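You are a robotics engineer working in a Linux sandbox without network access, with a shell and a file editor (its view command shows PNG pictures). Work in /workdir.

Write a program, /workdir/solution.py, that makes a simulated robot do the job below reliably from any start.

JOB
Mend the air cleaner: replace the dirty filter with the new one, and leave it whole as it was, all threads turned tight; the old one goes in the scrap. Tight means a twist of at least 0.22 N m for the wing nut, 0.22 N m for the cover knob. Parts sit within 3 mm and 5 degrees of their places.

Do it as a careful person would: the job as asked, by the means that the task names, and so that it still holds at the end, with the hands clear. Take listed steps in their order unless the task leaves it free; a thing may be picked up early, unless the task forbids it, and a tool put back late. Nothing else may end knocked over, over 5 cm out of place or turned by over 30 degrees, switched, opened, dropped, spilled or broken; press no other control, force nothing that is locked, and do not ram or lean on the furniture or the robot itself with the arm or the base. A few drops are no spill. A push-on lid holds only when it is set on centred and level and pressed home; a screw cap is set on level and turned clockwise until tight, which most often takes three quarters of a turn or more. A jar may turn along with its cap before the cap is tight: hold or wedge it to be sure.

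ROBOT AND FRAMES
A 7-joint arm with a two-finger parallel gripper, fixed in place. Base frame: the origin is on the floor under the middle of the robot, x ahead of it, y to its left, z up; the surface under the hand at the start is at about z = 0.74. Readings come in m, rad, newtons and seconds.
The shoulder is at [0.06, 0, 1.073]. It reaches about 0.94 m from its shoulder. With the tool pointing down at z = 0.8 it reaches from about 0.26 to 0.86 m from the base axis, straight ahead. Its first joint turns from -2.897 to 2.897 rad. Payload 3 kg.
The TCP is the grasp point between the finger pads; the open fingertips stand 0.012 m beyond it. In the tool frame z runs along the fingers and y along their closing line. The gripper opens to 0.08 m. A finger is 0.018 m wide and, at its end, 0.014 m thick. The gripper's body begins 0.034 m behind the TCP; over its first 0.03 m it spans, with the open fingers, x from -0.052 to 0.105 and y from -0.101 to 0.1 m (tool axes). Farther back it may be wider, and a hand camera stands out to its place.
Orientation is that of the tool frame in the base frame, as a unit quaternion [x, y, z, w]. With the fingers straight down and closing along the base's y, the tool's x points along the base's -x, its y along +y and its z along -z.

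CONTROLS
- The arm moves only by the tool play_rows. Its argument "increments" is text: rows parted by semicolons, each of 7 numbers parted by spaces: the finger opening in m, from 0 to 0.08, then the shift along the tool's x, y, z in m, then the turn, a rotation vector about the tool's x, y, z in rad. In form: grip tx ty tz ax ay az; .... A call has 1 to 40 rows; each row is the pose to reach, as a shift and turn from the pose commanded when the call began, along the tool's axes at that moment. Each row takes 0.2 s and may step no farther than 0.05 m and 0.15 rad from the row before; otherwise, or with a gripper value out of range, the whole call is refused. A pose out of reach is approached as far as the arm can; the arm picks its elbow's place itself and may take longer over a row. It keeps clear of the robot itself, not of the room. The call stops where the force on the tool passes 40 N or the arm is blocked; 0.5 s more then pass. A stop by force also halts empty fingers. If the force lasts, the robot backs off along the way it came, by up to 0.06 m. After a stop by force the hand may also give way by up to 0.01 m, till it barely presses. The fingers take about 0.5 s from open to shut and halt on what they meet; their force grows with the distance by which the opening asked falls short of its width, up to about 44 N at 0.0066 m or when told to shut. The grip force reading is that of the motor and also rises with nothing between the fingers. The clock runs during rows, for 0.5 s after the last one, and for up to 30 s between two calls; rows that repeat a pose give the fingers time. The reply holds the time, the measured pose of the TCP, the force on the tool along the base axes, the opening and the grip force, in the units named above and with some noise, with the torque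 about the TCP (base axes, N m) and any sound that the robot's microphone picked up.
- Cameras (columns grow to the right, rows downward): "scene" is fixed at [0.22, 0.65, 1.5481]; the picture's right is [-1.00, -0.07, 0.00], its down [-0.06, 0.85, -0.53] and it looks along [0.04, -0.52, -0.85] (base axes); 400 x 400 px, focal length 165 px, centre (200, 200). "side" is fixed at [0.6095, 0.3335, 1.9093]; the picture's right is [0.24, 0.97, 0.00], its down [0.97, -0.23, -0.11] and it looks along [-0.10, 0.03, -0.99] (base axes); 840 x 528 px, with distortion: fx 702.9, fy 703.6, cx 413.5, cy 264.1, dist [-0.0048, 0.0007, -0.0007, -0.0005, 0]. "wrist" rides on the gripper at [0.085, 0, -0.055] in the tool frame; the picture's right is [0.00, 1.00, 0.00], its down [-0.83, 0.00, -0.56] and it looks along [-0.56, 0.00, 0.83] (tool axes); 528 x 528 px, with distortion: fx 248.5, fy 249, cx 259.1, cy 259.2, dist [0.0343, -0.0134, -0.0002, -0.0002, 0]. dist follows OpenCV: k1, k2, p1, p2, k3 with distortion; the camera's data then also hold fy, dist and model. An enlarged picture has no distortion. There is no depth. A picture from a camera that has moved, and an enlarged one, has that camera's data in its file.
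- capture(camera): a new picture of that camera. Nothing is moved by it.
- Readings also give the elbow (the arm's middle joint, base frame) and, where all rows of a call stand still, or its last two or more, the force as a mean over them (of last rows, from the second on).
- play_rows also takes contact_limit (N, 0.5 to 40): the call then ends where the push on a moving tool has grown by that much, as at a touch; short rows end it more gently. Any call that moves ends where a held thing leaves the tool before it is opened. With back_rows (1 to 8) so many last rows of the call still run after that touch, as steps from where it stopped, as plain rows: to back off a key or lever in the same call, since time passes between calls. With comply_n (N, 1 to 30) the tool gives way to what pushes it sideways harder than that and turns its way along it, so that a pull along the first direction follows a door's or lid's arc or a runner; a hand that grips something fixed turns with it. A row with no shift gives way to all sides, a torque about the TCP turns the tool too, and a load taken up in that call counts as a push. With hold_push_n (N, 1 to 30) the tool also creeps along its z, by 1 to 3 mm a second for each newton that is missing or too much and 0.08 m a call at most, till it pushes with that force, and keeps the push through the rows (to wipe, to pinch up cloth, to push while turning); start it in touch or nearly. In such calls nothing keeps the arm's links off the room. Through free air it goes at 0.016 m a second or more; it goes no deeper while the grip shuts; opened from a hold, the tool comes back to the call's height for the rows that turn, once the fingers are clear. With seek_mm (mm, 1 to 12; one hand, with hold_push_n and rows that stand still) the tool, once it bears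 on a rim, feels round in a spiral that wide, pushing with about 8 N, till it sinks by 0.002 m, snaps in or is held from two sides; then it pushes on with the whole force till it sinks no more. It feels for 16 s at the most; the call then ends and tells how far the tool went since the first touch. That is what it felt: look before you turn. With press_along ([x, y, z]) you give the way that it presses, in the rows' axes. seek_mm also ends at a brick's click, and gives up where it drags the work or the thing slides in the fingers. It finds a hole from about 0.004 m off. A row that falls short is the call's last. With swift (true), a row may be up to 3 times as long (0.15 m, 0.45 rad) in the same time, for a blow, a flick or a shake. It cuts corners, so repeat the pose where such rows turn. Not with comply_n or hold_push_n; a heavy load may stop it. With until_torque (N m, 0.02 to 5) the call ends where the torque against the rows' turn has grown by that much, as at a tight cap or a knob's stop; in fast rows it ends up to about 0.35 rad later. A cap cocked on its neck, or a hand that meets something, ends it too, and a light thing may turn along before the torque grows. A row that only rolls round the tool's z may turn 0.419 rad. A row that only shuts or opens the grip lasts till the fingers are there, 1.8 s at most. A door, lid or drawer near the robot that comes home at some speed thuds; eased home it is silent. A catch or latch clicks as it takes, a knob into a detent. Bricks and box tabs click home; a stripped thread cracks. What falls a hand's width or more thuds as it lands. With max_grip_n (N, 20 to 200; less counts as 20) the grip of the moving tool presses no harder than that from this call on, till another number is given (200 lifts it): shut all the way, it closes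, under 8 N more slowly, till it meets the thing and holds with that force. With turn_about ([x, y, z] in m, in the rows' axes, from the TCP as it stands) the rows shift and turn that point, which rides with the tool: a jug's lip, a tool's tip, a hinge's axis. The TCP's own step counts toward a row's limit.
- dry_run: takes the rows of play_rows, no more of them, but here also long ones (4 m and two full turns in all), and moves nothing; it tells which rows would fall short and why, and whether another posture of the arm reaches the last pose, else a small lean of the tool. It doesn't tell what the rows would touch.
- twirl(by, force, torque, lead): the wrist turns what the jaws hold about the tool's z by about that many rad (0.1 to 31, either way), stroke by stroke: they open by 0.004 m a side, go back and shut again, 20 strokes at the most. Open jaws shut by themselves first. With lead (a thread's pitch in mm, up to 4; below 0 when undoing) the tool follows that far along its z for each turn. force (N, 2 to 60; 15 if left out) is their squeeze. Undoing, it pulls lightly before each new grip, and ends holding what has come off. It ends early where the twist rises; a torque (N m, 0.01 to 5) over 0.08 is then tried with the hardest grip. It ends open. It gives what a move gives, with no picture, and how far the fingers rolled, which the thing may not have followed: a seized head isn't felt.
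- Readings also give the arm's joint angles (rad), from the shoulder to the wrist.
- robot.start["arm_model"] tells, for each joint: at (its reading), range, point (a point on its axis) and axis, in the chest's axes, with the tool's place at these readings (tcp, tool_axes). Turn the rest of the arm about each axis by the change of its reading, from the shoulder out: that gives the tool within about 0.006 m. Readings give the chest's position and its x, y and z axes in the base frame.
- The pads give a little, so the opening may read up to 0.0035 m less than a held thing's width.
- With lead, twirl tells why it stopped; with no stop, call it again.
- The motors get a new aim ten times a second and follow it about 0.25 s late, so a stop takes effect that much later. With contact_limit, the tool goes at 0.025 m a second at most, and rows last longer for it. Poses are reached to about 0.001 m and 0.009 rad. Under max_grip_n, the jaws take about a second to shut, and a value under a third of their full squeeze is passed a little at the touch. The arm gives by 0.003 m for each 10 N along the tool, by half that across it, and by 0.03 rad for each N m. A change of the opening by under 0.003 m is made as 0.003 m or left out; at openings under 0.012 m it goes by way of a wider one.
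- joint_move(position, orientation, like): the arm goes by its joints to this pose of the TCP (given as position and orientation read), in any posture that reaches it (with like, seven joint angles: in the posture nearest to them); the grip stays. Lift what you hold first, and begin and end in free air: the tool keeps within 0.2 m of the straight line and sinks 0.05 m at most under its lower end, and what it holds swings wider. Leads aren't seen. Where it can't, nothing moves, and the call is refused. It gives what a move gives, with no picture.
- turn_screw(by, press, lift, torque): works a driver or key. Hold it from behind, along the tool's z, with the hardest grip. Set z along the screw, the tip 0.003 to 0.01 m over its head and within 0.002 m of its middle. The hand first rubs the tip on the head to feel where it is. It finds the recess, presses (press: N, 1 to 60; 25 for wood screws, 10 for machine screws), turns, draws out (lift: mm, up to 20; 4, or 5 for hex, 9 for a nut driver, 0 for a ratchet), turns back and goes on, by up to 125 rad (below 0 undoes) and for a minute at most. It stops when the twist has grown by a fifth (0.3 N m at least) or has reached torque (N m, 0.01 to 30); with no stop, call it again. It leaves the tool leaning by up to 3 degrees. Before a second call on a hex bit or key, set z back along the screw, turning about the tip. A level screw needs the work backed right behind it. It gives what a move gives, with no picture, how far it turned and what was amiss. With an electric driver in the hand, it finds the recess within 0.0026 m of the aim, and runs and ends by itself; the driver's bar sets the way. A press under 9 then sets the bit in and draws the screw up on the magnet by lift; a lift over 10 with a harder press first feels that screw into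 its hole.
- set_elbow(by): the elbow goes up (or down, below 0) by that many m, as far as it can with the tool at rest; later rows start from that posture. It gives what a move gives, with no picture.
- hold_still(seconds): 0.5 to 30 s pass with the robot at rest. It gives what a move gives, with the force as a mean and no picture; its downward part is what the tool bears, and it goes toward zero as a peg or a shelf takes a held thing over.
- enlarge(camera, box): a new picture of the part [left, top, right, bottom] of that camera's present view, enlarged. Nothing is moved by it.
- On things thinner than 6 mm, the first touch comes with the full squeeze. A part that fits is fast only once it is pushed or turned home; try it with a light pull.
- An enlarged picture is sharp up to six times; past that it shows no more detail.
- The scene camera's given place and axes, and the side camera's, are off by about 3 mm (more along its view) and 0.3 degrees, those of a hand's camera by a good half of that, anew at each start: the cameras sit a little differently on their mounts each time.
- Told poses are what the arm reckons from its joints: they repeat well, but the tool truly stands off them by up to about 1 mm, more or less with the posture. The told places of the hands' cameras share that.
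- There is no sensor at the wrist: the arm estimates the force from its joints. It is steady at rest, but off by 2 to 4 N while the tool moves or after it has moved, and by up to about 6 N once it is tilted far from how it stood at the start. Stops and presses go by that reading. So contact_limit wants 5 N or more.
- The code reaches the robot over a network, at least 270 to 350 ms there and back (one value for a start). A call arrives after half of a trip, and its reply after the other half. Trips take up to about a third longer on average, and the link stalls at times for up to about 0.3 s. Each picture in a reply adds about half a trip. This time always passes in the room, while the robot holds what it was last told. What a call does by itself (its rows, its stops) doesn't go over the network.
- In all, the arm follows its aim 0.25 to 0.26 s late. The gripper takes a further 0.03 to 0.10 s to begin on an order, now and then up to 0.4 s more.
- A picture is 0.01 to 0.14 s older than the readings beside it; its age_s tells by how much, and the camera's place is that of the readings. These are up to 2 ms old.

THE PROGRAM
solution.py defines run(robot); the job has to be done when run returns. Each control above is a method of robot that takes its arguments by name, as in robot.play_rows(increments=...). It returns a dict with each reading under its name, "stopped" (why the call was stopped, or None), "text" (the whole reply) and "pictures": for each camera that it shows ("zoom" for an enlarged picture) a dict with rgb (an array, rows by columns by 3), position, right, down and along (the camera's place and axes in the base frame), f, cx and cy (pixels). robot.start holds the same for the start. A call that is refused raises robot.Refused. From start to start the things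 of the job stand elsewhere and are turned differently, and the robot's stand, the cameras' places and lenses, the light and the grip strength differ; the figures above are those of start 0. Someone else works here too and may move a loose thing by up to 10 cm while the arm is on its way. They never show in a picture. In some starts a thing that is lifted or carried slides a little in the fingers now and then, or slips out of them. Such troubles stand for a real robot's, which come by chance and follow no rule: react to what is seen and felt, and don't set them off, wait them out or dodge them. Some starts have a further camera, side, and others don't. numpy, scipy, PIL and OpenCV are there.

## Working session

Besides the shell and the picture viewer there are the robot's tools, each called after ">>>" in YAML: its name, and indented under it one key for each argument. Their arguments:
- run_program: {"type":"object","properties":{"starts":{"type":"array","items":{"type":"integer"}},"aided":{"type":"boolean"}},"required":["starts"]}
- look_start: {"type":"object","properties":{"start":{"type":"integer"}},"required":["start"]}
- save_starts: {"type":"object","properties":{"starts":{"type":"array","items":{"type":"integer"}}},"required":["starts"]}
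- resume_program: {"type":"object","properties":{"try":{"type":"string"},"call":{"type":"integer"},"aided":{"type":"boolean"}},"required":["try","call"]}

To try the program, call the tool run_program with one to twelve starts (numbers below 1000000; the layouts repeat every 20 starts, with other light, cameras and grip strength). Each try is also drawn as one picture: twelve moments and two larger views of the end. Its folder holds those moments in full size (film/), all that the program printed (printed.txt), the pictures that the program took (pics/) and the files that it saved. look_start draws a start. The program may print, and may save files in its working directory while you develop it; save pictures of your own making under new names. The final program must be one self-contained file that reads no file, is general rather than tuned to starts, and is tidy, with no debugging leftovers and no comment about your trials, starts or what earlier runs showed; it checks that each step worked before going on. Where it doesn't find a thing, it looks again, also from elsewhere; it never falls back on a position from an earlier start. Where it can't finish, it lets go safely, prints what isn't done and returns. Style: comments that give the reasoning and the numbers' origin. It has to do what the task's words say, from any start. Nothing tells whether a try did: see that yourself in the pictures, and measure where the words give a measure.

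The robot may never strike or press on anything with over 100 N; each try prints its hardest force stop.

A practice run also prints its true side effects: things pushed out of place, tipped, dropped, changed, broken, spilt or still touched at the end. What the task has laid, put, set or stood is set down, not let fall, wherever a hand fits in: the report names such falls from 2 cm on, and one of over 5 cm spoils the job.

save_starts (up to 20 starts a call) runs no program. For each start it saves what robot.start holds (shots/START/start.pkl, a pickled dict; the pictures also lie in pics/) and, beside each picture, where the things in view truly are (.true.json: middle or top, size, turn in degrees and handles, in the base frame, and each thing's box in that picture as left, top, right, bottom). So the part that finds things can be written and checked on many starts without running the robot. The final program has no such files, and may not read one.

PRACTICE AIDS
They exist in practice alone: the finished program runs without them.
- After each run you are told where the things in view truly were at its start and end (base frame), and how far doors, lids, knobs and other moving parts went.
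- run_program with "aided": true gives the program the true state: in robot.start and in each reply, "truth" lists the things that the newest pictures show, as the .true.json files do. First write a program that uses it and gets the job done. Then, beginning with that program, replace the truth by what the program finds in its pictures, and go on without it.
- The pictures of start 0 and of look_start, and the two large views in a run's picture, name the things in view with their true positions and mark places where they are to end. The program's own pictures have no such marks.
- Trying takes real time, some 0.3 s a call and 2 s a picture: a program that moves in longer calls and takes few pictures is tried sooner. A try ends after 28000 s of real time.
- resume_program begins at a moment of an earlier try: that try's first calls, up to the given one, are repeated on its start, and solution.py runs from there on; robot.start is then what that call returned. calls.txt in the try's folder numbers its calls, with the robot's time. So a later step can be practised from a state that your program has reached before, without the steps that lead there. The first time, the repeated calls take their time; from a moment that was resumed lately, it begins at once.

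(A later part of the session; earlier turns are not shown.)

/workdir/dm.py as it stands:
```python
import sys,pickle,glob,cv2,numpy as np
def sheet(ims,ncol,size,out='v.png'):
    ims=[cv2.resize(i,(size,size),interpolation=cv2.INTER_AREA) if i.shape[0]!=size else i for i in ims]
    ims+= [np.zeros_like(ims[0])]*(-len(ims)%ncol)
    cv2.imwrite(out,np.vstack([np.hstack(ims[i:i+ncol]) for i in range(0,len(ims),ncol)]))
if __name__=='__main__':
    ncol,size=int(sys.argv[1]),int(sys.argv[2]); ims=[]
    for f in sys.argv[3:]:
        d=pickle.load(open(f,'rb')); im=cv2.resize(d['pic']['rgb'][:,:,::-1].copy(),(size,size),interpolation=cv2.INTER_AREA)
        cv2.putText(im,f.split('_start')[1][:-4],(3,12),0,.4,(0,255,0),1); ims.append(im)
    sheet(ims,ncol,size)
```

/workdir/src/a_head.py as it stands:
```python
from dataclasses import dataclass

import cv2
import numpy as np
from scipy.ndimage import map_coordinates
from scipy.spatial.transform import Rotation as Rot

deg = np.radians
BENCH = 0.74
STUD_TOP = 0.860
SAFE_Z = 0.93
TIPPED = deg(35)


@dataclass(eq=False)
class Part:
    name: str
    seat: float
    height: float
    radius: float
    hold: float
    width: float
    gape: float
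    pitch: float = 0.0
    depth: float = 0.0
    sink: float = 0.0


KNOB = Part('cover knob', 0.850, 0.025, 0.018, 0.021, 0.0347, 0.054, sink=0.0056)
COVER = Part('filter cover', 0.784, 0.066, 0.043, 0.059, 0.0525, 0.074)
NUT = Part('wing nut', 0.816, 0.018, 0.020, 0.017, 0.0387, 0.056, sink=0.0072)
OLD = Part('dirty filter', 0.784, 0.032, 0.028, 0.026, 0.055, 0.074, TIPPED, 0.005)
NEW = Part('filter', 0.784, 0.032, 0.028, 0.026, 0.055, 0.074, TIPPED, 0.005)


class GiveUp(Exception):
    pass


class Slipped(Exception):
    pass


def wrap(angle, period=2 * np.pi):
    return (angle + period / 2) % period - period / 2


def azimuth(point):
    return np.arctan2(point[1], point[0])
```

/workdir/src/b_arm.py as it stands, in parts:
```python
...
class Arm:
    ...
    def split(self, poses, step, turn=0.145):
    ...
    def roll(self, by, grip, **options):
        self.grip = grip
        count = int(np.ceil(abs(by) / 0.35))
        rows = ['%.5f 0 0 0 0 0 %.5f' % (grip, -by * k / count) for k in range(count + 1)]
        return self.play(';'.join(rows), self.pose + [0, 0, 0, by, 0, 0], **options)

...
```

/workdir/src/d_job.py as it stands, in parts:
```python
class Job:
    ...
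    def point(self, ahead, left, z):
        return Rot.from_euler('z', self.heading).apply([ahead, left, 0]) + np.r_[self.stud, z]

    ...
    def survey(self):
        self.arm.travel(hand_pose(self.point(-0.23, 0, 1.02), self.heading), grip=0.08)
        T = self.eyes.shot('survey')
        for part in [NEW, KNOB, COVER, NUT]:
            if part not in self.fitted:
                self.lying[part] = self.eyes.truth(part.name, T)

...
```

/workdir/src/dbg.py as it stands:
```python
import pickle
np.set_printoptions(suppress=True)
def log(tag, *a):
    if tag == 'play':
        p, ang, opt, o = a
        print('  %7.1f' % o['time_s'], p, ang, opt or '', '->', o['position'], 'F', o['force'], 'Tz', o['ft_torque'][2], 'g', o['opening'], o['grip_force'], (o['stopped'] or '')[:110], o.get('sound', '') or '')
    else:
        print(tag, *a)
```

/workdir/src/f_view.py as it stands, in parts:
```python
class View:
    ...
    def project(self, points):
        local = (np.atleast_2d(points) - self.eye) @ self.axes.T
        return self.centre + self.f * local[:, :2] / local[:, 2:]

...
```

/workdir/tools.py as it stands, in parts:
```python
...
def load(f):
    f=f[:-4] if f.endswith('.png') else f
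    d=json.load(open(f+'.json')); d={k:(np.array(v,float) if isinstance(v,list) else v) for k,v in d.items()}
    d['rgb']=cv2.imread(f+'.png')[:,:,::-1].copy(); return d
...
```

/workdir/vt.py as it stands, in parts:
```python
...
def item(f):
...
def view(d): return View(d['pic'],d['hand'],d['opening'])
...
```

View /workdir/v.png

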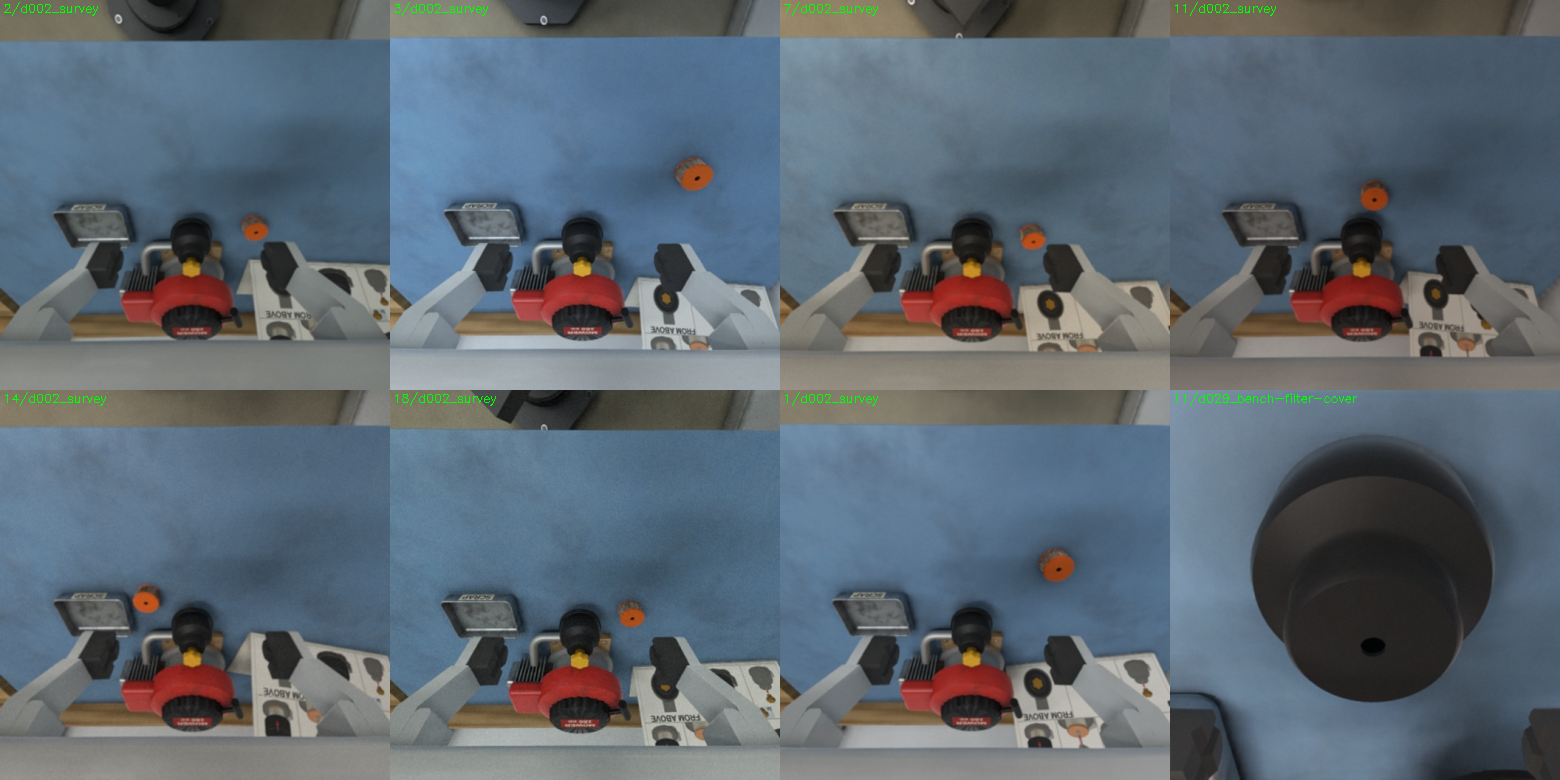

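```bash
cd /workdir && cat > col.py <<'E'
from vt import *
from collections import defaultdict
S=defaultdict(list)
for f in sorted(glob.glob('runs/02[01]_start*/d*_*-*.pkl')):
    d=item(f)
    if not d or d['t']['tilt']>2: continue
    v=view(d); m=np.zeros(v.free.shape,np.uint8)
    for s in d['part'].shape[0]: cv2.fillConvexPoly(m,cv2.convexHull(np.int32(v.project(d['turn'].apply(s)+d['foot']))),1)
    hsv=cv2.cvtColor(v.rgb,cv2.COLOR_RGB2HSV_FULL).astype(float)*[360/256,1/255,1/255]
    S[d['part'].name,d['kind']].append(np.median(hsv[cv2.erode(m,np.ones((7,7)))*v.free>0],0))
    if d['kind']=='bench' and d['part'] is not OLD: S['bench',''].append(np.median(hsv[m==0],0))
for k in sorted(S): print(k,len(S[k]),np.min(S[k],0).round(2),np.median(S[k],0).round(2),np.max(S[k],0).round(2))
import json
S=defaultdict(list)
for n in range(20):
    st=pickle.load(open('shots/%d/start.pkl'%n,'rb')); line=''
    for cam,pic in st['pictures'].items():
        T={t['name']:t for t in json.load(open('shots/%d/pics/000_%s.true.json'%(n,cam)))['things']}
        line+=' %s:%s'%(cam,''.join(c for c,k in zip('KF',('cover knob','filter')) if k in T))
        v=View(pic); hsv=cv2.cvtColor(v.rgb,cv2.COLOR_RGB2HSV_FULL).astype(float)*[360/256,1/255,1/255]
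        for k in ('cover knob','filter'):
            if k in T:
                t=T[k]; p=np.r_[t['centre'][:2],t['foot_top_z'][1]]
                pts=[(k,p+[.008*(k=='filter'),.012*(k=='filter'),0])]
                if k=='cover knob': pts.append(('red',p+Rot.from_euler('z',deg(t['yaw']+90)).apply([.1,0,.005])))
                for name,p in pts:
                    x,y=v.project(p)[0]
                    if 0<x<hsv.shape[1]-1 and 0<y<hsv.shape[0]-1:
                        c=hsv[int(y+.5),int(x+.5)].copy(); c[0]=wrap(c[0],360); S[name,cam].append(c)
    print(n,line,end=' |')
print()
for k in sorted(S): print(k,len(S[k]),np.percentile(S[k],10,0).round(2),np.median(S[k],0).round(2),np.percentile(S[k],90,0).round(2))
print(T.keys())
E
python3 col.py; ls runs/021_start*/d*survey*.pkl | grep -v d002; python3 dm.py 3 528 $(ls runs/021_start*/d*survey*.pkl | grep -v d002 | head -6)
```

```text
('bench', '') 43 [203.91   0.25   0.49] [206.72   0.35   0.58] [209.53   0.41   0.73]
('cover knob', 'bench') 11 [37.97  0.74  0.77] [40.78  0.78  0.88] [43.59  0.8   0.93]
('cover knob', 'held') 18 [33.75  0.58  0.53] [37.97  0.66  0.65] [42.19  0.73  0.78]
('cover knob', 'seated') 18 [37.97  0.69  0.8 ] [42.19  0.74  0.93] [47.81  0.8   1.  ]
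('dirty filter', 'bench') 5 [19.69  0.59  0.37] [19.69  0.6   0.47] [21.09  0.65  0.53]
('dirty filter', 'held') 10 [18.28  0.54  0.32] [19.69  0.56  0.44] [21.09  0.61  0.51]
('dirty filter', 'seated') 5 [18.28  0.59  0.33] [19.69  0.61  0.39] [21.09  0.65  0.45]
('filter', 'bench') 6 [19.69  0.8   0.7 ] [21.09  0.83  0.81] [21.09  0.84  0.93]
('filter', 'held') 5 [19.69  0.76  0.72] [19.69  0.79  0.8 ] [21.09  0.8   0.89]
('filter', 'seated') 5 [19.69  0.8   0.63] [19.69  0.82  0.73] [21.09  0.84  0.83]
('filter cover', 'bench') 14 [29.53  0.04  0.15] [180.     0.08   0.18] [209.53   0.13   0.2 ]
('filter cover', 'held') 18 [19.69  0.03  0.15] [180.     0.07   0.18] [209.53   0.13   0.2 ]
('filter cover', 'seated') 11 [23.91  0.04  0.16] [180.     0.07   0.19] [209.53   0.13   0.22]
('wing nut', 'bench') 12 [203.91   0.22   0.42] [206.72   0.32   0.5 ] [209.53   0.36   0.58]
('wing nut', 'held') 17 [90.    0.11  0.48] [206.72   0.25   0.58] [213.75   0.36   0.64]
('wing nut', 'seated') 12 [15.47  0.05  0.43] [23.2   0.13  0.58] [206.72   0.59   0.85]
0  scene:KF wrist:KF side:KF |1  scene:KF wrist:KF side:KF |2  scene:KF wrist:KF side:KF |3  scene:KF wrist:KF side:KF |4  scene:KF wrist:KF side:KF |5  scene:KF wrist:KF side:KF |6  scene:KF wrist:KF side:KF |7  scene:KF wrist:KF side:KF |8  scene:KF wrist:KF side:KF |9  scene:KF wrist:KF side:KF |10  scene:KF wrist:KF side:KF |11  scene:KF wrist:KF side:KF |12  scene:KF wrist:KF side:KF |13  scene:KF wrist:KF side:KF |14  scene:KF wrist:KF side:KF |15  scene:KF wrist:KF side:KF |16  scene:KF wrist:KF side:KF |17  scene:KF wrist:KF side:KF |18  scene:KF wrist:KF side:KF |19  scene:KF wrist:KF side:KF |
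('cover knob', 'scene') 20 [37.97  0.68  0.58] [39.38  0.76  0.67] [42.33  0.81  0.76]
('cover knob', 'side') 20 [37.97  0.76  0.58] [40.08  0.8   0.66] [42.33  0.83  0.74]
('cover knob', 'wrist') 14 [39.38  0.72  0.59] [41.48  0.78  0.74] [43.17  0.81  0.82]
('filter', 'scene') 20 [18.14  0.71  0.55] [19.69  0.8   0.65] [21.09  0.84  0.74]
('filter', 'side') 20 [19.69  0.81  0.58] [19.69  0.84  0.64] [21.09  0.85  0.72]
('filter', 'wrist') 14 [13.78  0.56  0.53] [20.39  0.82  0.69] [21.09  0.85  0.77]
('red', 'scene') 20 [-0.14  0.41  0.42] [2.81 0.56 0.51] [4.36 0.75 0.58]
('red', 'side') 20 [1.41 0.44 0.4 ] [2.81 0.59 0.48] [4.36 0.69 0.56]
('red', 'wrist') 14 [1.83 0.61 0.4 ] [2.81 0.69 0.52] [4.22 0.73 0.59]
dict_keys(['filter', 'filter cover', 'cover knob', 'scrap', 'scrap tray'])
runs/021_start11/d028_survey.pkl
runs/021_start11/d031_survey.pkl
runs/021_start18/d024_survey.pkl
runs/021_start18/d030_survey.pkl
runs/021_start7/d021_survey.pkl
```

View /workdir/v.png

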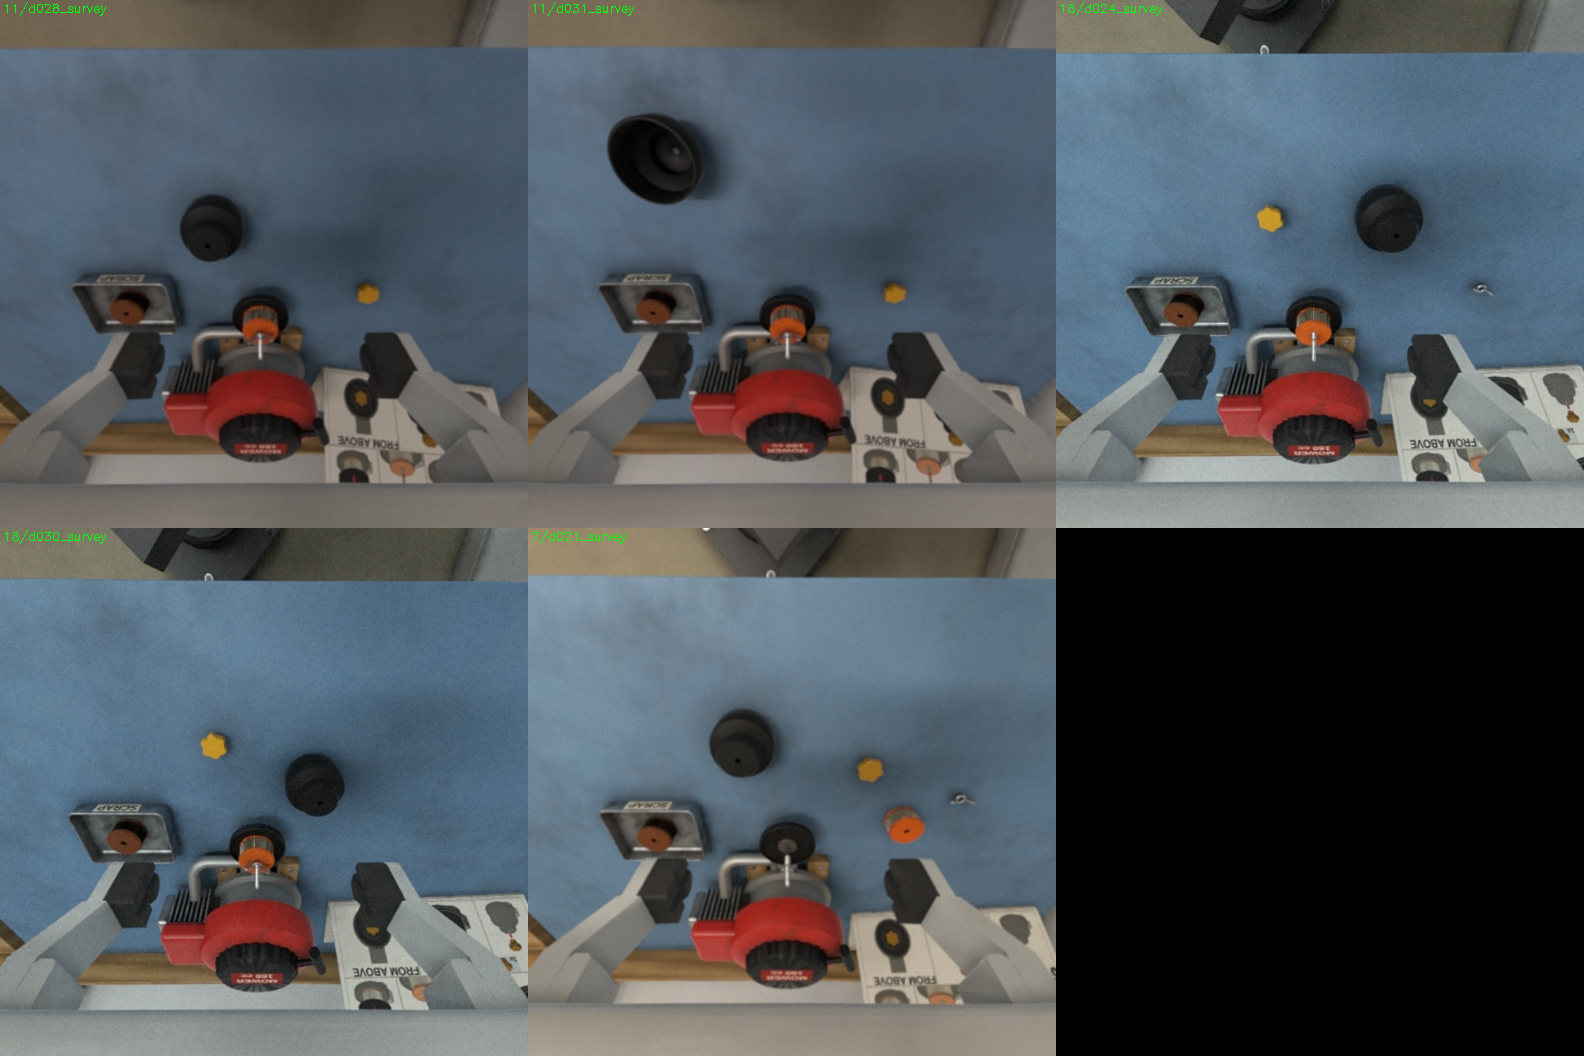

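```bash
cd /workdir && mkdir -p old && cp -r src old/src1 && cp vt.py old/ && rm src/* && cat > src/a_head.py <<'E'
"""Changes the filter of an engine's air cleaner.

The cover knob, the cover, the wing nut and the dirty filter come off the stud in turn. The
dirty filter goes in the scrap tray, and the cleaner is built up again with the new one.
Parts are found by their colours and then placed exactly by fitting their outlines to enlarged
wrist pictures. Every move onto a part or a seat ends by touch, and every step is checked by
touch or sight and tried again if it failed.

Lengths are in m and angles in rad unless noted.
"""
from dataclasses import dataclass

import cv2
import numpy as np
from numpy.lib.stride_tricks import sliding_window_view
from scipy.spatial.transform import Rotation as Rot

deg = np.radians
UP = np.array([0.0, 0.0, 1.0])

# Heights over the floor, and places in the cleaner's frame, measured on the engine.
BENCH = 0.740
STUD_TOP = 0.860
ENGINE_TOP = 0.905
SHROUD_AHEAD = 0.175    # from the stud to the middle of the engine's red shroud
TRAY_LEFT = -0.225      # the scrap tray stands beside the cleaner; it is looked for from there
TRAY_FLOOR = 0.744


class Trouble(Exception):
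    """A step did not work; it may be tried again."""


class GiveUp(Exception):
    """The job cannot be finished."""


def wrap(angle, period=2 * np.pi):
    return (angle + period / 2) % period - period / 2


def azimuth(point):
    return np.arctan2(point[1], point[0])


def apart(a, b):
    """The distance of two points as seen from above."""
    return np.hypot(a[0] - b[0], a[1] - b[1])

E
cat > src/b_parts.py <<'E'

# ---------------------------------------------------------------------------------------------
# The parts. A shape is a list of convex solids and a list of upward faces whose edges show
# inside the outline. They are given in mm, as measured in enlarged pictures, with the origin
# in the middle of the part's foot and z along its hole.

def ring(radius, z, x=0.0, y=0.0):
    angle = np.linspace(0, 2 * np.pi, 48, endpoint=False)
    return np.c_[x + radius * np.cos(angle), y + radius * np.sin(angle), np.full(48, z)] / 1000


def lathe(*profile, x=0.0, y=0.0):
    return np.vstack([ring(radius, z, x, y) for radius, z in profile])


def knob_shape():
    def disc(radius, **centre):
        return lathe((radius - 1.5, 12.7), (radius, 14.2), (radius, 23.5), (radius - 1.5, 25), **centre)
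    lobes = [disc(5.6, x=12.5 * np.cos(angle), y=12.5 * np.sin(angle)) for angle in deg(np.arange(0, 360, 60))]
    return [lathe((9, 0), (9, 12.7)), disc(15.6)] + lobes, []


def cover_shape():
    return [lathe((43.5, 0), (43, 34.5), (27, 45)), lathe((27, 45), (24.5, 65.5), (24, 66))], []


def filter_shape():
    return [lathe((28, 0.7), (28, 31))], [ring(4.25, 32.5)]


def nut_shape():
    def wing(side, corners):
        return np.array([[x, side * y, z] for y, z in corners for x in (-1.6, 1.6)]) / 1000
    edge = [(6.6, 8.5), (15, 18), (19.7, 16.6), (19.7, 11.1), (11.1, 2.4), (6.6, 1.2)]
    solids = [lathe((7.6, 0), (7.6, 9)), wing(1, edge), wing(-1, edge)]
    return solids, [ring(7.5, 9), ring(5, 9)] + [wing(side, edge[i:i + 2]) for side in (-1, 1) for i in (0, 1)]


def tray_shape(a=60, b=75, r=10, h=30, t=4, w=3):
    def rim(inset, z):
        return np.vstack([ring(r - inset, z, x, y)[::3] for x in (r - a, a - r) for y in (r - b, b - r)])
    return [np.vstack([rim(t, 0), rim(0, h)])], [rim(w, h)]


@dataclass(eq=False)
class Part:
    name: str
    shape: tuple
    colour: tuple           # ranges of hue (degrees), saturation and value; None for bare metal
    layers: tuple           # how much brightness, redness and greenness tell its edges
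    spins: tuple = (0,)     # the turns about its axis (degrees) that give different outlines
    seat: float = 0.0       # the height of its foot in the assembled cleaner
    hold: float = 0.0       # how far over its foot the fingers take it
    width: float = 0.0      # the opening that is read when it is held there
    gape: float = 0.0       # the opening that passes it with about 0.01 m to spare on each side
    pitch: float = 0.0      # how far the hand has to be tipped to take it off its seat
    depth: float = 0.0      # how far beyond the TCP its axis then crosses the fingers
    thread: float = 0.0     # how far it rises on its thread before it is free

    def __post_init__(self):
        self.points = np.vstack(self.shape[0])
        self.height = self.points[:, 2].max()
        self.radius = np.hypot(*self.points[:, :2].T).max()


RED = (-12, 9), (0.4, 1), (0.2, 1)
KNOB = Part('cover knob', knob_shape(), ((31, 55), (0.52, 1), (0.35, 1)), (0, 1, 3), range(0, 60, 15),
            seat=0.850, hold=0.021, width=0.0347, gape=0.054, thread=0.0056)
COVER = Part('filter cover', cover_shape(), ((-180, 180), (0, 0.25), (0, 0.27)), (1, 1, 0),
             seat=0.784, hold=0.059, width=0.0525, gape=0.074)
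NUT = Part('wing nut', nut_shape(), None, (1, 1.5, 0), range(0, 180, 6),
           seat=0.816, hold=0.017, width=0.0387, gape=0.056, thread=0.0072)
# The filter sits so low that a level hand would strike the shroud; tipped, it stays clear.
FILTER = dict(seat=0.784, hold=0.026, width=0.055, gape=0.074, pitch=deg(35), depth=0.005)
OLD = Part('dirty filter', filter_shape(), ((10, 29), (0.4, 0.7), (0.2, 0.62)), (0.3, 2, 0), **FILTER)
NEW = Part('new filter', filter_shape(), ((10, 29), (0.7, 1), (0.4, 1)), (0.3, 2, 0), **FILTER)
TRAY = Part('scrap tray', tray_shape(), ((-180, 180), (0, 0.25), (0.27, 1)), (1, 2, 0), range(0, 180, 6))


@dataclass
class Place:
    """Where a part is, and the share of its outline that was seen there."""
    foot: np.ndarray
    turn: Rot
    score: float = 0.0

    @property
    def axis(self):
        return self.turn.apply(UP)

    @property
    def tilt(self):
        return np.arccos(np.clip(self.axis[2], -1, 1))

    @property
    def yaw(self):
        """The yaw of a hand that closes along the part's y, as the wings of the nut lie."""
        return azimuth(self.turn.apply([0, 1, 0])) - np.pi / 2

    def points(self, part):
        return self.turn.apply(part.points) + self.foot

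    def middle(self, part):
        return self.foot + self.axis * part.height / 2


def standing(part, foot):
    """The ways in which a part may stand upright at a point."""
    return [Place(np.array(foot, float), Rot.from_euler('z', deg(spin))) for spin in part.spins]


def resting(part, point, turn):
    """A part that rests, turned so, on a surface, with its middle over this point of it."""
    middle = turn.apply(UP) * part.height / 2
    return Place(point - np.r_[middle[:2], turn.apply(part.points)[:, 2].min()], turn)

E
cat > src/d_view.py <<'E'

# ---------------------------------------------------------------------------------------------
# Sight

CLEAR_EDGE = 0.025      # a slope per pixel that counts in full: a step of about 9 % in brightness


class View:
    """A picture without distortion, its camera, and the pixels that the fingers leave free."""

    def __init__(self, picture):
        self.rgb, self.f = np.ascontiguousarray(picture['rgb']), float(picture['f'])
        self.centre = np.array([picture['cx'], picture['cy']], float)
        if 'dist' in picture:
            lens, plain = (np.array([[self.f, 0, self.centre[0]], [0, fy, self.centre[1]], [0, 0, 1]])
                           for fy in (picture['fy'], self.f))
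            self.rgb = cv2.undistort(self.rgb, lens, np.array(picture['dist'], float), None, plain)
        self.eye = np.array(picture['position'], float)
        self.axes = np.array([picture['right'], picture['down'], picture['along']], float)
        self.free = np.ones(self.rgb.shape[:2], np.float32)
        self.known_slopes = {}

    def correct(self, error):
        """Shifts and turns the camera along and about its own axes."""
        self.eye = self.eye + error[:3] @ self.axes
        self.axes = Rot.from_rotvec(error[3:] @ self.axes).apply(self.axes)

    def project(self, points):
        local = (np.atleast_2d(points) - self.eye) @ self.axes.T
        return self.centre + self.f * local[:, :2] / np.maximum(local[:, 2:], 0.001)

    def at_height(self, pixel, z):
        ray = np.r_[(pixel - self.centre) / self.f, 1] @ self.axes
        return self.eye + ray * (z - self.eye[2]) / ray[2]

    def covered(self, points):
        """The pixels that a convex body covers."""
        corners = cv2.convexHull(np.int32(self.project(points)))
        return cv2.fillConvexPoly(np.zeros_like(self.free), corners, 1)

    def hide(self, points):
        self.free *= 1 - self.covered(points)

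    def coloured(self, colour):
        hsv = cv2.cvtColor(cv2.GaussianBlur(np.float32(self.rgb) / 255, (0, 0), 0.7), cv2.COLOR_RGB2HSV)
        hsv[..., 0] = wrap(hsv[..., 0], 360)
        low, high = np.transpose(colour)
        return np.all((hsv >= low) & (hsv <= high), axis=2) * self.free

    def layers(self, blur):
        """Log brightness and two colour shares: shadows hardly show in the latter."""
        red, green, blue = np.moveaxis(cv2.GaussianBlur(np.float32(self.rgb), (0, 0), blur), 2, 0)
        total = red + green + blue + 40     # the offset keeps the grain of dark pixels down
        return np.dstack([np.log(total), (red - blue) / total, (green - blue) / total])

    def odd(self):
        """Pixels that are not plain bench: of another colour than most, or with fine detail."""
        layers = self.layers(0.9)
        tint = np.abs(layers[..., 1] - np.median(layers[..., 1])) > 0.07
        detail = np.abs(layers[..., 0] - cv2.GaussianBlur(layers[..., 0], (0, 0), 2.5))
        detail = cv2.GaussianBlur(detail, (0, 0), 1.5)
        return (tint | (detail > 0.012 + 2 * np.median(detail))) * self.free

    def slopes(self, weights):
        if weights not in self.known_slopes:
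            layers = self.layers(1.3) * np.float32(weights)
            self.known_slopes[weights] = [cv2.Sobel(layers, cv2.CV_32F, dx, 1 - dx) / 8 * self.free[..., None]
                                          for dx in (1, 0)]
        return self.known_slopes[weights]

    def outline(self, part, place, step=5.0):
        """Points on the part's visible edges, every few pixels: in space, as pixels, and their normals."""
        solids, faces = part.shape
        if np.dot(place.axis, self.eye - place.foot) < part.height + 0.03:
            faces = []
        hulls, samples = [], []
        for points in solids + faces:
            points = place.turn.apply(points) + place.foot
            pixels = self.project(points)
            order = cv2.convexHull(np.float32(pixels), returnPoints=False)[:, 0]
            points, pixels = points[order], pixels[order]
            sides = np.roll(pixels, -1, 0) - pixels
            lengths = np.linalg.norm(sides, axis=1) + 1e-9
            normals = sides[:, ::-1] * [1, -1] / lengths[:, None]
            hulls.append((normals, (pixels * normals).sum(1)))
            ends = np.r_[0, np.cumsum(lengths)]
            along = np.arange(step / 2, min(ends[-1], 5000), step)
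            i = np.searchsorted(ends, along, 'right') - 1
            share = ((along - ends[i]) / lengths[i])[:, None]
            samples.append(np.c_[points[i] + share * (np.roll(points, -1, 0) - points)[i],
                                 pixels[i] + share * sides[i], normals[i]])
        for k in range(len(solids)):    # of each solid's outline, only what lies outside the others
            for normals, offsets in hulls[:k] + hulls[k + 1:len(solids)]:
                outside = samples[k][:, 3:5] + 0.5 * samples[k][:, 5:]
                samples[k] = samples[k][(outside @ normals.T - offsets).max(1) > 0]
        samples = np.vstack(samples)
        samples = samples[np.all((samples[:, 3:5] >= 0) & (samples[:, 3:5] < self.free.shape[::-1]), axis=1)]
        samples = samples[self.free[samples[:, 4].astype(int), samples[:, 3].astype(int)] > 0]
        return samples[:, :3], samples[:, 3:5], samples[:, 5:]


MAP_STEP = 0.003
MAP = np.stack(np.meshgrid(np.arange(-0.3, 1.1, MAP_STEP), np.arange(-1.1, 1.1, MAP_STEP)), axis=2)


def from_above(view, mask, z):
    """A mask of the picture laid on the level plane at z, over all that the arm can reach."""
    pixels = view.project(np.c_[MAP.reshape(-1, 2), np.full(MAP.size // 2, z)])
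    return cv2.remap(np.float32(mask), np.float32(pixels.reshape(MAP.shape)), None, cv2.INTER_LINEAR)


def patches(view, mask, z, radius, count=12):
    """Places at height z where the mask fills a circle of this radius and little around it."""
    plan = from_above(view, mask, z)
    inner, outer = (cv2.GaussianBlur(plan, (0, 0), share * radius / MAP_STEP) for share in (0.6, 1.2))
    contrast = inner - 1.25 * outer
    found = []
    for _ in range(count):
        row, column = np.unravel_index(contrast.argmax(), contrast.shape)
        if contrast[row, column] < 0.02:
            break
        found.append((contrast[row, column], np.r_[MAP[row, column], z]))
        cv2.circle(contrast, (int(column), int(row)), int(2 * radius / MAP_STEP), 0, -1)
    return found


def shroud_bearing(view, stud):
    """The direction from the stud to the engine, and the red area that tells it.

    Within 0.115 m of the stud, the only red is the near edge of the round shroud, and that is
    symmetric about the line sought."""
    offsets = MAP - stud[:2]
    red = from_above(view, view.coloured(RED), 0.872) * (np.linalg.norm(offsets, axis=2) < 0.115)
    return azimuth((offsets * red[..., None]).sum((0, 1))), red.sum() * MAP_STEP ** 2


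def edge_strength(gx, gy, nx, ny):
    """How strong an edge with this normal is; slopes along the edge count against it."""
    return np.linalg.norm(gx * nx + gy * ny, axis=-1) - 0.7 * np.linalg.norm(gy * nx - gx * ny, axis=-1)


def nearest_edges(slopes, pixels, normals, reach):
    """For each outline point, the way along its normal to the best edge, and how clear that is."""
    steps = np.arange(-reach, reach + 0.1, 0.5)
    line = np.float32(pixels[:, None] + steps[:, None] * normals[:, None])
    gx, gy = (cv2.remap(slope, line, None, cv2.INTER_LINEAR) for slope in slopes)
    strength = edge_strength(gx, gy, *normals.T[:, :, None, None])
    inner = strength[:, 1:-1]
    peaks = np.where((inner >= strength[:, :-2]) & (inner >= strength[:, 2:]), inner, 0)
    best = np.argmax(peaks * np.exp(-(steps[1:-1] / reach) ** 2), axis=1)
    return steps[best + 1], np.clip(peaks[np.arange(len(best)), best] / CLEAR_EDGE, 0, 1)


def refine(views, part, place, spread, camera_spread=(0,) * 6):
    """Moves a place till the part's outline lies on the edges in all views (robust least squares).

    The spreads say how far off the place (three shifts, three turns) and the camera's mounting
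    may be. The views' cameras are corrected. Returns the place and that correction."""
    spread = np.r_[spread, camera_spread]
    total = np.zeros(12)
    for reach in (12, 12, 8, 6, 4, 3, 3):   # pixels
        middle = place.middle(part)
        rows, offsets, weights = [], [], []
        for view in views:
            points, pixels, normals = view.outline(part, place)
            if len(points) < 20:
                return Place(place.foot, place.turn), total[6:]
            offset, weight = nearest_edges(view.slopes(part.layers), pixels, normals, reach)
            local = (points - view.eye) @ view.axes.T
            # Pixels along the normal for each metre that the point moves, in camera and base axes.
            pull = np.c_[normals * view.f, -((pixels - view.centre) * normals).sum(1)] / local[:, 2:]
            world = pull @ view.axes
            rows.append(np.c_[world, np.cross(points - middle, world), -pull, -np.cross(local, pull)] * spread)
            offsets.append(offset)
            weights.append(weight)
        rows, offsets, weights = np.vstack(rows), np.concatenate(offsets), np.concatenate(weights)
        change, so_far = np.zeros(12), total / np.maximum(spread, 1e-9)
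        for _ in range(4):
            # Neighbouring points err alike, so each counts as if it were good to 2.5 pixels only.
            trust = weights / 2.5 ** 2 / (1 + ((offsets - rows @ change) / (0.3 * reach)) ** 2)
            change = np.linalg.solve(rows.T @ (rows * trust[:, None]) + np.eye(12), rows.T @ (trust * offsets) - so_far)
        score = np.mean(weights * np.exp(-((offsets - rows @ change) / 2.0) ** 2))
        change *= spread
        total += change
        turn = Rot.from_rotvec(change[3:6]) * place.turn
        place = Place(middle + change[:3] - turn.apply(UP) * part.height / 2, turn, score)
        for view in views:
            view.correct(change[6:])
    return place, total[6:]


def match(view, part, places, spread, reach):
    """The best fit of the part among the given places, each shifted by up to reach.

    Each outline is first slid over coarse maps of the edges in eight directions; the best few
    are then refined."""
    cell = 5
    maps = [np.clip(edge_strength(*view.slopes(part.layers), np.cos(angle), np.sin(angle)) / CLEAR_EDGE, 0, 1)
            for angle in np.float32(np.arange(8) * np.pi / 8)]
    maps = np.array([cv2.dilate(edges, np.ones((cell + 2, cell + 2)))[cell // 2::cell, cell // 2::cell] for edges in maps])
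    maps -= 0.5 * np.roll(maps, 4, axis=0)      # clutter has edges in all directions
    span = int(reach * view.f / np.linalg.norm(places[0].foot - view.eye) / cell) + 1
    windows = sliding_window_view(np.pad(maps, ((0, 0), (span, span + 1), (span, span + 1))), (2 * span + 1,) * 2, (1, 2))
    trials = []
    for place in places:
        _, pixels, normals = view.outline(part, place, step=8.0)
        if len(pixels) >= 12:
            directions = np.round(np.arctan2(normals[:, 1], normals[:, 0]) * 8 / np.pi).astype(int) % 8
            columns, rows = (pixels.T // cell).astype(int)
            votes = windows[directions, rows, columns].mean(0)
            shift = (np.array(np.unravel_index(votes.argmax(), votes.shape))[::-1] - span) * cell
            middle = place.middle(part)
            moved = view.at_height(view.project(middle)[0] + shift, middle[2]) - middle
            trials.append((votes.max(), Place(place.foot + moved, place.turn)))
    trials.sort(key=lambda trial: -trial[0])
    fits = [refine([view], part, place, spread)[0] for _, place in trials[:4 + len(trials) // 20]]
    return max(fits, key=lambda fit: fit.score, default=places[0])

E
cat > src/c_arm.py <<'E'

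FINGERS_DOWN = Rot.from_quat([0, 1, 0, 0])


def attitude(pose):
    return Rot.from_euler('ZYX', [pose[3], pose[4], -pose[5]]) * FINGERS_DOWN


def finger(side, opening):
    return np.array([[x * wide, side * (opening / 2 + y), z] for x in (-1, 1) for wide, y, z in
                     ((0.0105, -0.001, 0.0135), (0.0105, 0.016, 0.0135), (0.012, -0.001, -0.034), (0.016, 0.035, -0.034))])
E
cat > vt.py <<'E'
import glob,pickle,numpy as np,cv2,sys,json,time
exec(''.join(open('/workdir/src/'+f).read() for f in ('a_head.py','b_parts.py','c_arm.py','d_view.py')))
from dm import sheet
np.set_printoptions(suppress=True,linewidth=200)
PARTS={p.name:p for p in (KNOB,COVER,NUT,OLD,NEW,TRAY)}; PARTS['filter']=NEW
def item(f):
    d=pickle.load(open(f,'rb')); kind,name=d['tag'].split(' ',1); part=PARTS[name]
    t=[t for t in d['truth'] if t['name']==name]
    if not t: return None
    t=t[0]; d.update(kind=kind,part=part,t=t,file=f)
    z=np.mean(t['foot_top_z'])-part.height/2
    if kind=='bench' and part is not OLD: z=.74
    if kind=='seated': z=part.seat
    d['place']=Place(np.r_[t['centre'][:2],z],Rot.from_euler('z',deg(t['yaw']+90))); return d
def view(d):
    v=View(d['pic'])
    if 'error' in d: v.correct(d['error'])
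    for s in (-1,1): v.hide(attitude(d['hand']).apply(finger(s,d['opening']))+d['hand'][:3])
    return v
def draw(v,part,place,txt='',gain=1.2):
    im=np.clip(v.rgb[:,:,::-1]*gain,0,255).astype(np.uint8).copy()
    for u in v.outline(part,place)[1]: cv2.circle(im,(int(u[0]*16),int(u[1]*16)),14,(0,255,0),-1,cv2.LINE_AA,4)
    cv2.putText(im,txt,(3,20),0,.7,(255,255,255),2); return im
E
cat > t_start.py <<'E'
from vt import *
for n in range(20):
    st=pickle.load(open('shots/%d/start.pkl'%n,'rb')); line=''
    for cam,pic in st['pictures'].items():
        t=[t for t in json.load(open('shots/%d/pics/000_%s.true.json'%(n,cam)))['things'] if t['name']=='cover knob'][0]
        v=View(pic); G=[]
        for c,p in patches(v,v.coloured(KNOB.colour),.87,KNOB.radius):
            b,a=shroud_bearing(v,p)
            if a>2e-4: G.append('(%.2f %.0fcm2 d%.0f h%.0f)'%(c,a*1e4,apart(p,t['centre'])*1000,np.degrees(wrap(b-deg(t['yaw']+90)))))
        line+=' %s:%s'%(cam[:2],''.join(G))
    print(n,line)
for f in sorted(glob.glob('runs/02[01]_start*/d*survey.pkl')):
    d=pickle.load(open(f,'rb')); v=view(d); T={t['name']:t for t in d['truth']}; odd=v.odd(); line=''
    for name,t in T.items():
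        if name in PARTS and 'foot_top_z' in t:
            part=PARTS[name]; z=np.mean(t['foot_top_z'])
            if z>.79: continue
            m=odd if part.colour is None else np.maximum(v.coloured(part.colour),.4*odd)
            P=patches(v,m,z,part.radius*(.7 if part is NUT else 1),20); r=[i for i,(c,p) in enumerate(P) if apart(p,t['centre'])<.025]
            line+=' %s:'%name.split()[-1]+('#%d %.2f d%.0f|%.2f'%(r[0],P[r[0]][0],apart(P[r[0]][1],t['centre'])*1000,P[0 if r[0] else 1][0] if len(P)>1 else 0) if r else 'MISS')
    if 'cover knob' in T and T['cover knob']['centre'][2]>.85: t=T['cover knob']; line+=' head %.1f'%np.degrees(wrap(shroud_bearing(v,np.array(t['centre']))[0]-deg(t['yaw']+90)))
    print(f[5:-11],line)
print([T[k] for k in T if 'scrap' in k])
E
python3 t_start.py
```

```text
0  sc:(0.37 70cm2 d6 h9) wr:(0.38 84cm2 d1 h-5)(0.16 27cm2 d181 h-73)(0.07 9cm2 d347 h166) si:(0.37 36cm2 d3 h1)
1  sc:(0.31 102cm2 d9 h-14)(0.11 3cm2 d358 h151) wr:(0.35 85cm2 d3 h-9) si:(0.38 63cm2 d3 h-3)(0.25 25cm2 d252 h-95)
2  sc:(0.36 102cm2 d7 h10) wr:(0.37 69cm2 d10 h-5)(0.21 41cm2 d143 h-64) si:(0.37 31cm2 d8 h0)
3  sc:(0.38 32cm2 d4 h2) wr:(0.37 92cm2 d2 h8) si:(0.38 44cm2 d1 h4)
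4  sc:(0.37 41cm2 d4 h-0) wr:(0.02 14cm2 d345 h159) si:(0.34 37cm2 d2 h2)
5  sc:(0.38 42cm2 d5 h-1)(0.16 12cm2 d234 h-79) wr:(0.38 86cm2 d1 h10)(0.27 3cm2 d228 h-75)(0.23 27cm2 d328 h-180)(0.20 27cm2 d328 h163) si:(0.37 37cm2 d5 h2)
6  sc:(0.38 42cm2 d5 h0) wr: si:(0.38 52cm2 d4 h4)
7  sc:(0.37 32cm2 d7 h1) wr:(0.25 7cm2 d345 h176)(0.15 3cm2 d369 h152)(0.14 7cm2 d353 h169) si:(0.37 47cm2 d4 h2)
8  sc:(0.36 33cm2 d10 h2)(0.14 24cm2 d262 h-96) wr:(0.34 136cm2 d4 h17) si:(0.38 55cm2 d2 h-1)(0.16 23cm2 d255 h-91)
9  sc:(0.37 42cm2 d4 h1)(0.12 8cm2 d274 h-90) wr:(0.37 100cm2 d7 h15)(0.15 50cm2 d298 h-162)(0.11 33cm2 d311 h-156) si:(0.37 39cm2 d6 h-1)(0.17 10cm2 d280 h-92)
10  sc:(0.37 38cm2 d11 h1)(0.08 27cm2 d265 h-95) wr:(0.38 76cm2 d2 h10)(0.25 19cm2 d242 h-97) si:(0.38 55cm2 d4 h0)(0.16 22cm2 d256 h-89)
11  sc:(0.38 51cm2 d2 h3) wr: si:(0.38 55cm2 d7 h1)
12  sc:(0.32 83cm2 d9 h-17)(0.19 12cm2 d359 h150)(0.14 15cm2 d354 h178) wr:(0.38 91cm2 d2 h-3)(0.13 29cm2 d328 h163)(0.11 30cm2 d322 h162)(0.09 16cm2 d341 h-165)(0.05 3cm2 d360 h-145)(0.04 6cm2 d356 h145) si:(0.37 43cm2 d5 h3)
13  sc:(0.37 38cm2 d5 h2) wr:(0.36 73cm2 d2 h-11) si:(0.38 61cm2 d5 h1)
14  sc:(0.37 38cm2 d4 h2) wr:(0.37 96cm2 d3 h-2)(0.20 28cm2 d329 h161)(0.19 13cm2 d346 h-165)(0.16 25cm2 d335 h-178) si:(0.38 60cm2 d4 h5)
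15  sc:(0.38 46cm2 d9 h2) wr:(0.34 120cm2 d2 h4) si:(0.38 61cm2 d4 h1)
16  sc:(0.37 44cm2 d4 h2)(0.16 12cm2 d267 h-91) wr:(0.35 52cm2 d11 h-20) si:(0.38 62cm2 d3 h-0)(0.22 16cm2 d258 h-88)
17  sc:(0.37 45cm2 d4 h0)(0.21 8cm2 d289 h-101) wr:(0.38 79cm2 d6 h5)(0.28 9cm2 d248 h-97) si:(0.37 42cm2 d1 h3)
18  sc:(0.38 30cm2 d4 h2) wr: si:(0.38 53cm2 d5 h0)
19  sc:(0.37 33cm2 d7 h1)(0.16 21cm2 d286 h-103) wr:(0.20 31cm2 d16 h-27)(0.17 3cm2 d357 h172)(0.16 3cm2 d348 h162) si:(0.37 56cm2 d4 h-0)(0.19 20cm2 d270 h-93)
020_start1/d002  filter:#0 0.34 d9|0.10 tray:#0 0.25 d16|0.24 head -1.8
021_start11/d002  filter:#0 0.30 d3|0.10 tray:#0 0.22 d21|0.12 head -1.0
021_start11/d028  cover:#0 0.36 d8|0.20 knob:#0 0.34 d6|0.11 filter:#0 0.17 d12|0.14 tray:MISS
021_start11/d031  cover:#0 0.33 d13|0.19 knob:#0 0.34 d6|0.12 filter:#0 0.18 d12|0.14 tray:MISS
021_start14/d002  filter:#0 0.27 d5|0.11 tray:#0 0.23 d19|0.22 head -1.5
021_start18/d002  filter:#0 0.33 d14|0.10 tray:#1 0.23 d21|0.24 head -2.5
021_start18/d024  cover:#0 0.37 d2|0.22 nut:#0 0.31 d6|0.21 knob:#0 0.36 d4|0.14 filter:#0 0.18 d13|0.14 tray:MISS
021_start18/d030  cover:#0 0.34 d2|0.21 knob:#0 0.36 d4|0.10 filter:#0 0.18 d13|0.14 tray:MISS
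021_start2/d002  filter:#0 0.33 d12|0.10 tray:#1 0.23 d17|0.25 head 0.1
021_start3/d002  filter:#0 0.34 d11|0.11 tray:#0 0.24 d19|0.14 head -0.6
021_start7/d002  filter:#0 0.33 d14|0.11 tray:#1 0.23 d24|0.25 head -1.4
021_start7/d021  filter:#0 0.34 d13|0.15 cover:#0 0.37 d6|0.21 nut:#0 0.30 d3|0.21 knob:#0 0.34 d5|0.15 filter:#0 0.18 d10|0.17 tray:MISS
[{'name': 'scrap', 'top': [0.566, 0.318, 0.744], 'size': [0.138, 0.108], 'yaw': -45.0}, {'name': 'scrap tray', 'centre': [0.566, 0.318, 0.755], 'size': [0.15, 0.12, 0.03], 'yaw': -45.0, 'tilt': 0, 'foot_top_z': [0.74, 0.77]}]
```

```bash
cd /workdir && cat > t_match.py <<'E'
from vt import *
from collections import defaultdict
CE=pickle.load(open('camerr.pkl','rb')); rng=np.random.default_rng(0); S=defaultdict(list); bad=[]
for f in sorted(glob.glob('runs/02[01]_start*/d*_*-*.pkl')):
    d=item(f)
    if not d or d['t']['tilt']>20: continue
    d['error']=CE[f.split('/')[1]]; v=view(d); part=d['part']; P=d['place']; t0=time.time()
    held=d['kind']=='held'; r=.004 if held else .012
    foot=P.foot+np.r_[rng.uniform(-r,r,2),rng.uniform(-.002,.002)*held]
    got=match(v,part,standing(part,foot),[.003,.003,.003 if held else .001,.05,.05,.1],r*1.5)
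    e=np.r_[(got.foot-P.foot)*1000,np.degrees(got.tilt)-d['t']['tilt'],np.degrees(wrap(got.yaw-P.yaw,np.pi)) if part is NUT else 0,got.score,time.time()-t0]
    S[part.name,d['kind']].append(e)
    if np.abs(e[:3]).max()>2 or abs(e[3])>3 or abs(e[4])>3 or got.score<.5: print(f,e.round(2)); bad.append(draw(v,part,got,f[14:30]))
for k in sorted(S): E=np.array(S[k]); print(k,len(E),'rms',np.sqrt((E[:,:5]**2).mean(0)).round(1),'score',E[:,5].min().round(2),E[:,5].mean().round(2),'t',E[:,6].max().round(2))
for f in sorted(glob.glob('runs/02[01]_start*/d*survey.pkl'))[:4]:
    d=pickle.load(open(f,'rb')); v=view(d); t=[t for t in d['truth'] if t['name']=='scrap tray'][0]
    got=match(v,TRAY,standing(TRAY,np.r_[t['centre'][:2],.74]+[.03,.02,0]),[.005,.005,.001,.001,.001,.1],.1)
    print(got.score,(got.foot[:2]-t['centre'][:2]).round(4),np.degrees(got.yaw)-t['yaw']); bad.append(cv2.resize(draw(v,TRAY,got)[220:400,40:220],(528,528)))
sheet(bad[-18:],6,260)
E
python3 t_match.py
```

```text
runs/021_start11/d019_bench-dirty-filter.pkl [-0.89 -0.31 -2.19  0.51  0.    0.9   0.11]
runs/021_start14/d009_held-filter-cover.pkl [-0.19  0.3   0.19  3.36  0.    0.71  0.09]
runs/021_start14/d013_held-wing-nut.pkl [-0.88 -0.95  1.02  3.59  2.87  0.54  0.17]
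runs/021_start18/d009_held-filter-cover.pkl [0.56 0.34 0.36 4.15 0.   0.7  0.09]
runs/021_start18/d011_bench-filter-cover.pkl [ 2.76  2.37 -1.43  1.98  0.    0.75  0.09]
runs/021_start18/d028_bench-filter-cover.pkl [ 2.73  2.41 -1.86  1.96  0.    0.73  0.09]
runs/021_start18/d031_bench-filter-cover.pkl [ 3.06  2.81 -1.74  1.78  0.    0.76  0.09]
runs/021_start2/d009_held-filter-cover.pkl [ 0.75 -0.03 -0.31  3.71  0.    0.74  0.09]
runs/021_start2/d011_bench-filter-cover.pkl [ 4.5   0.71 -2.    2.42  0.    0.76  0.09]
runs/021_start2/d024_held-wing-nut.pkl [-0.49 -0.4  -0.    0.02  3.27  0.78  0.16]
runs/021_start3/d011_bench-filter-cover.pkl [ 2.09  2.51 -2.18  2.1   0.    0.73  0.09]
runs/021_start7/d020_bench-filter.pkl [9.56 1.69 0.37 1.84 0.   0.93 0.08]
('cover knob', 'bench') 11 rms [0.4 0.5 0.2 0.3 0. ] score 0.82 0.83 t 0.19
('cover knob', 'held') 18 rms [0.7 0.6 0.3 0.8 0. ] score 0.69 0.76 t 0.21
('cover knob', 'seated') 18 rms [0.7 0.6 0.7 0.5 0. ] score 0.74 0.78 t 0.19
('dirty filter', 'bench') 5 rms [0.4 0.2 1.8 0.5 0. ] score 0.89 0.9 t 0.13
('dirty filter', 'held') 10 rms [0.7 0.4 1.  0.5 0. ] score 0.75 0.78 t 0.12
('dirty filter', 'seated') 5 rms [0.4 0.4 0.7 0.3 0. ] score 0.92 0.92 t 0.12
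('filter cover', 'bench') 14 rms [1.9 1.4 1.1 1.4 0. ] score 0.73 0.77 t 0.12
('filter cover', 'held') 18 rms [0.4 0.5 0.4 1.7 0. ] score 0.7 0.77 t 0.12
('filter cover', 'seated') 11 rms [0.7 0.6 0.4 0.7 0. ] score 0.69 0.74 t 0.13
('new filter', 'bench') 6 rms [4.  0.8 0.6 0.8 0. ] score 0.93 0.96 t 0.13
('new filter', 'held') 5 rms [0.7 0.5 0.5 0.2 0. ] score 0.78 0.79 t 0.12
('new filter', 'seated') 5 rms [0.8 0.4 1.3 0.3 0. ] score 0.9 0.91 t 0.11
('wing nut', 'bench') 12 rms [0.4 0.6 0.3 0.5 0.6] score 0.77 0.8 t 0.22
('wing nut', 'held') 17 rms [0.6 0.6 0.5 1.4 1.5] score 0.54 0.73 t 0.22
('wing nut', 'seated') 12 rms [0.4 0.3 0.3 0.6 0.4] score 0.75 0.76 t 0.22
0.679090537421065 [-0.0027 -0.0026] 90.25213140960884
0.6040351837413752 [0.0047 0.0137] -181.6439957644263
0.5922362504748965 [-0.0184  0.0134] 89.65782507571058
0.5681933320638766 [-0.0191  0.0126] 90.73462017953759
```

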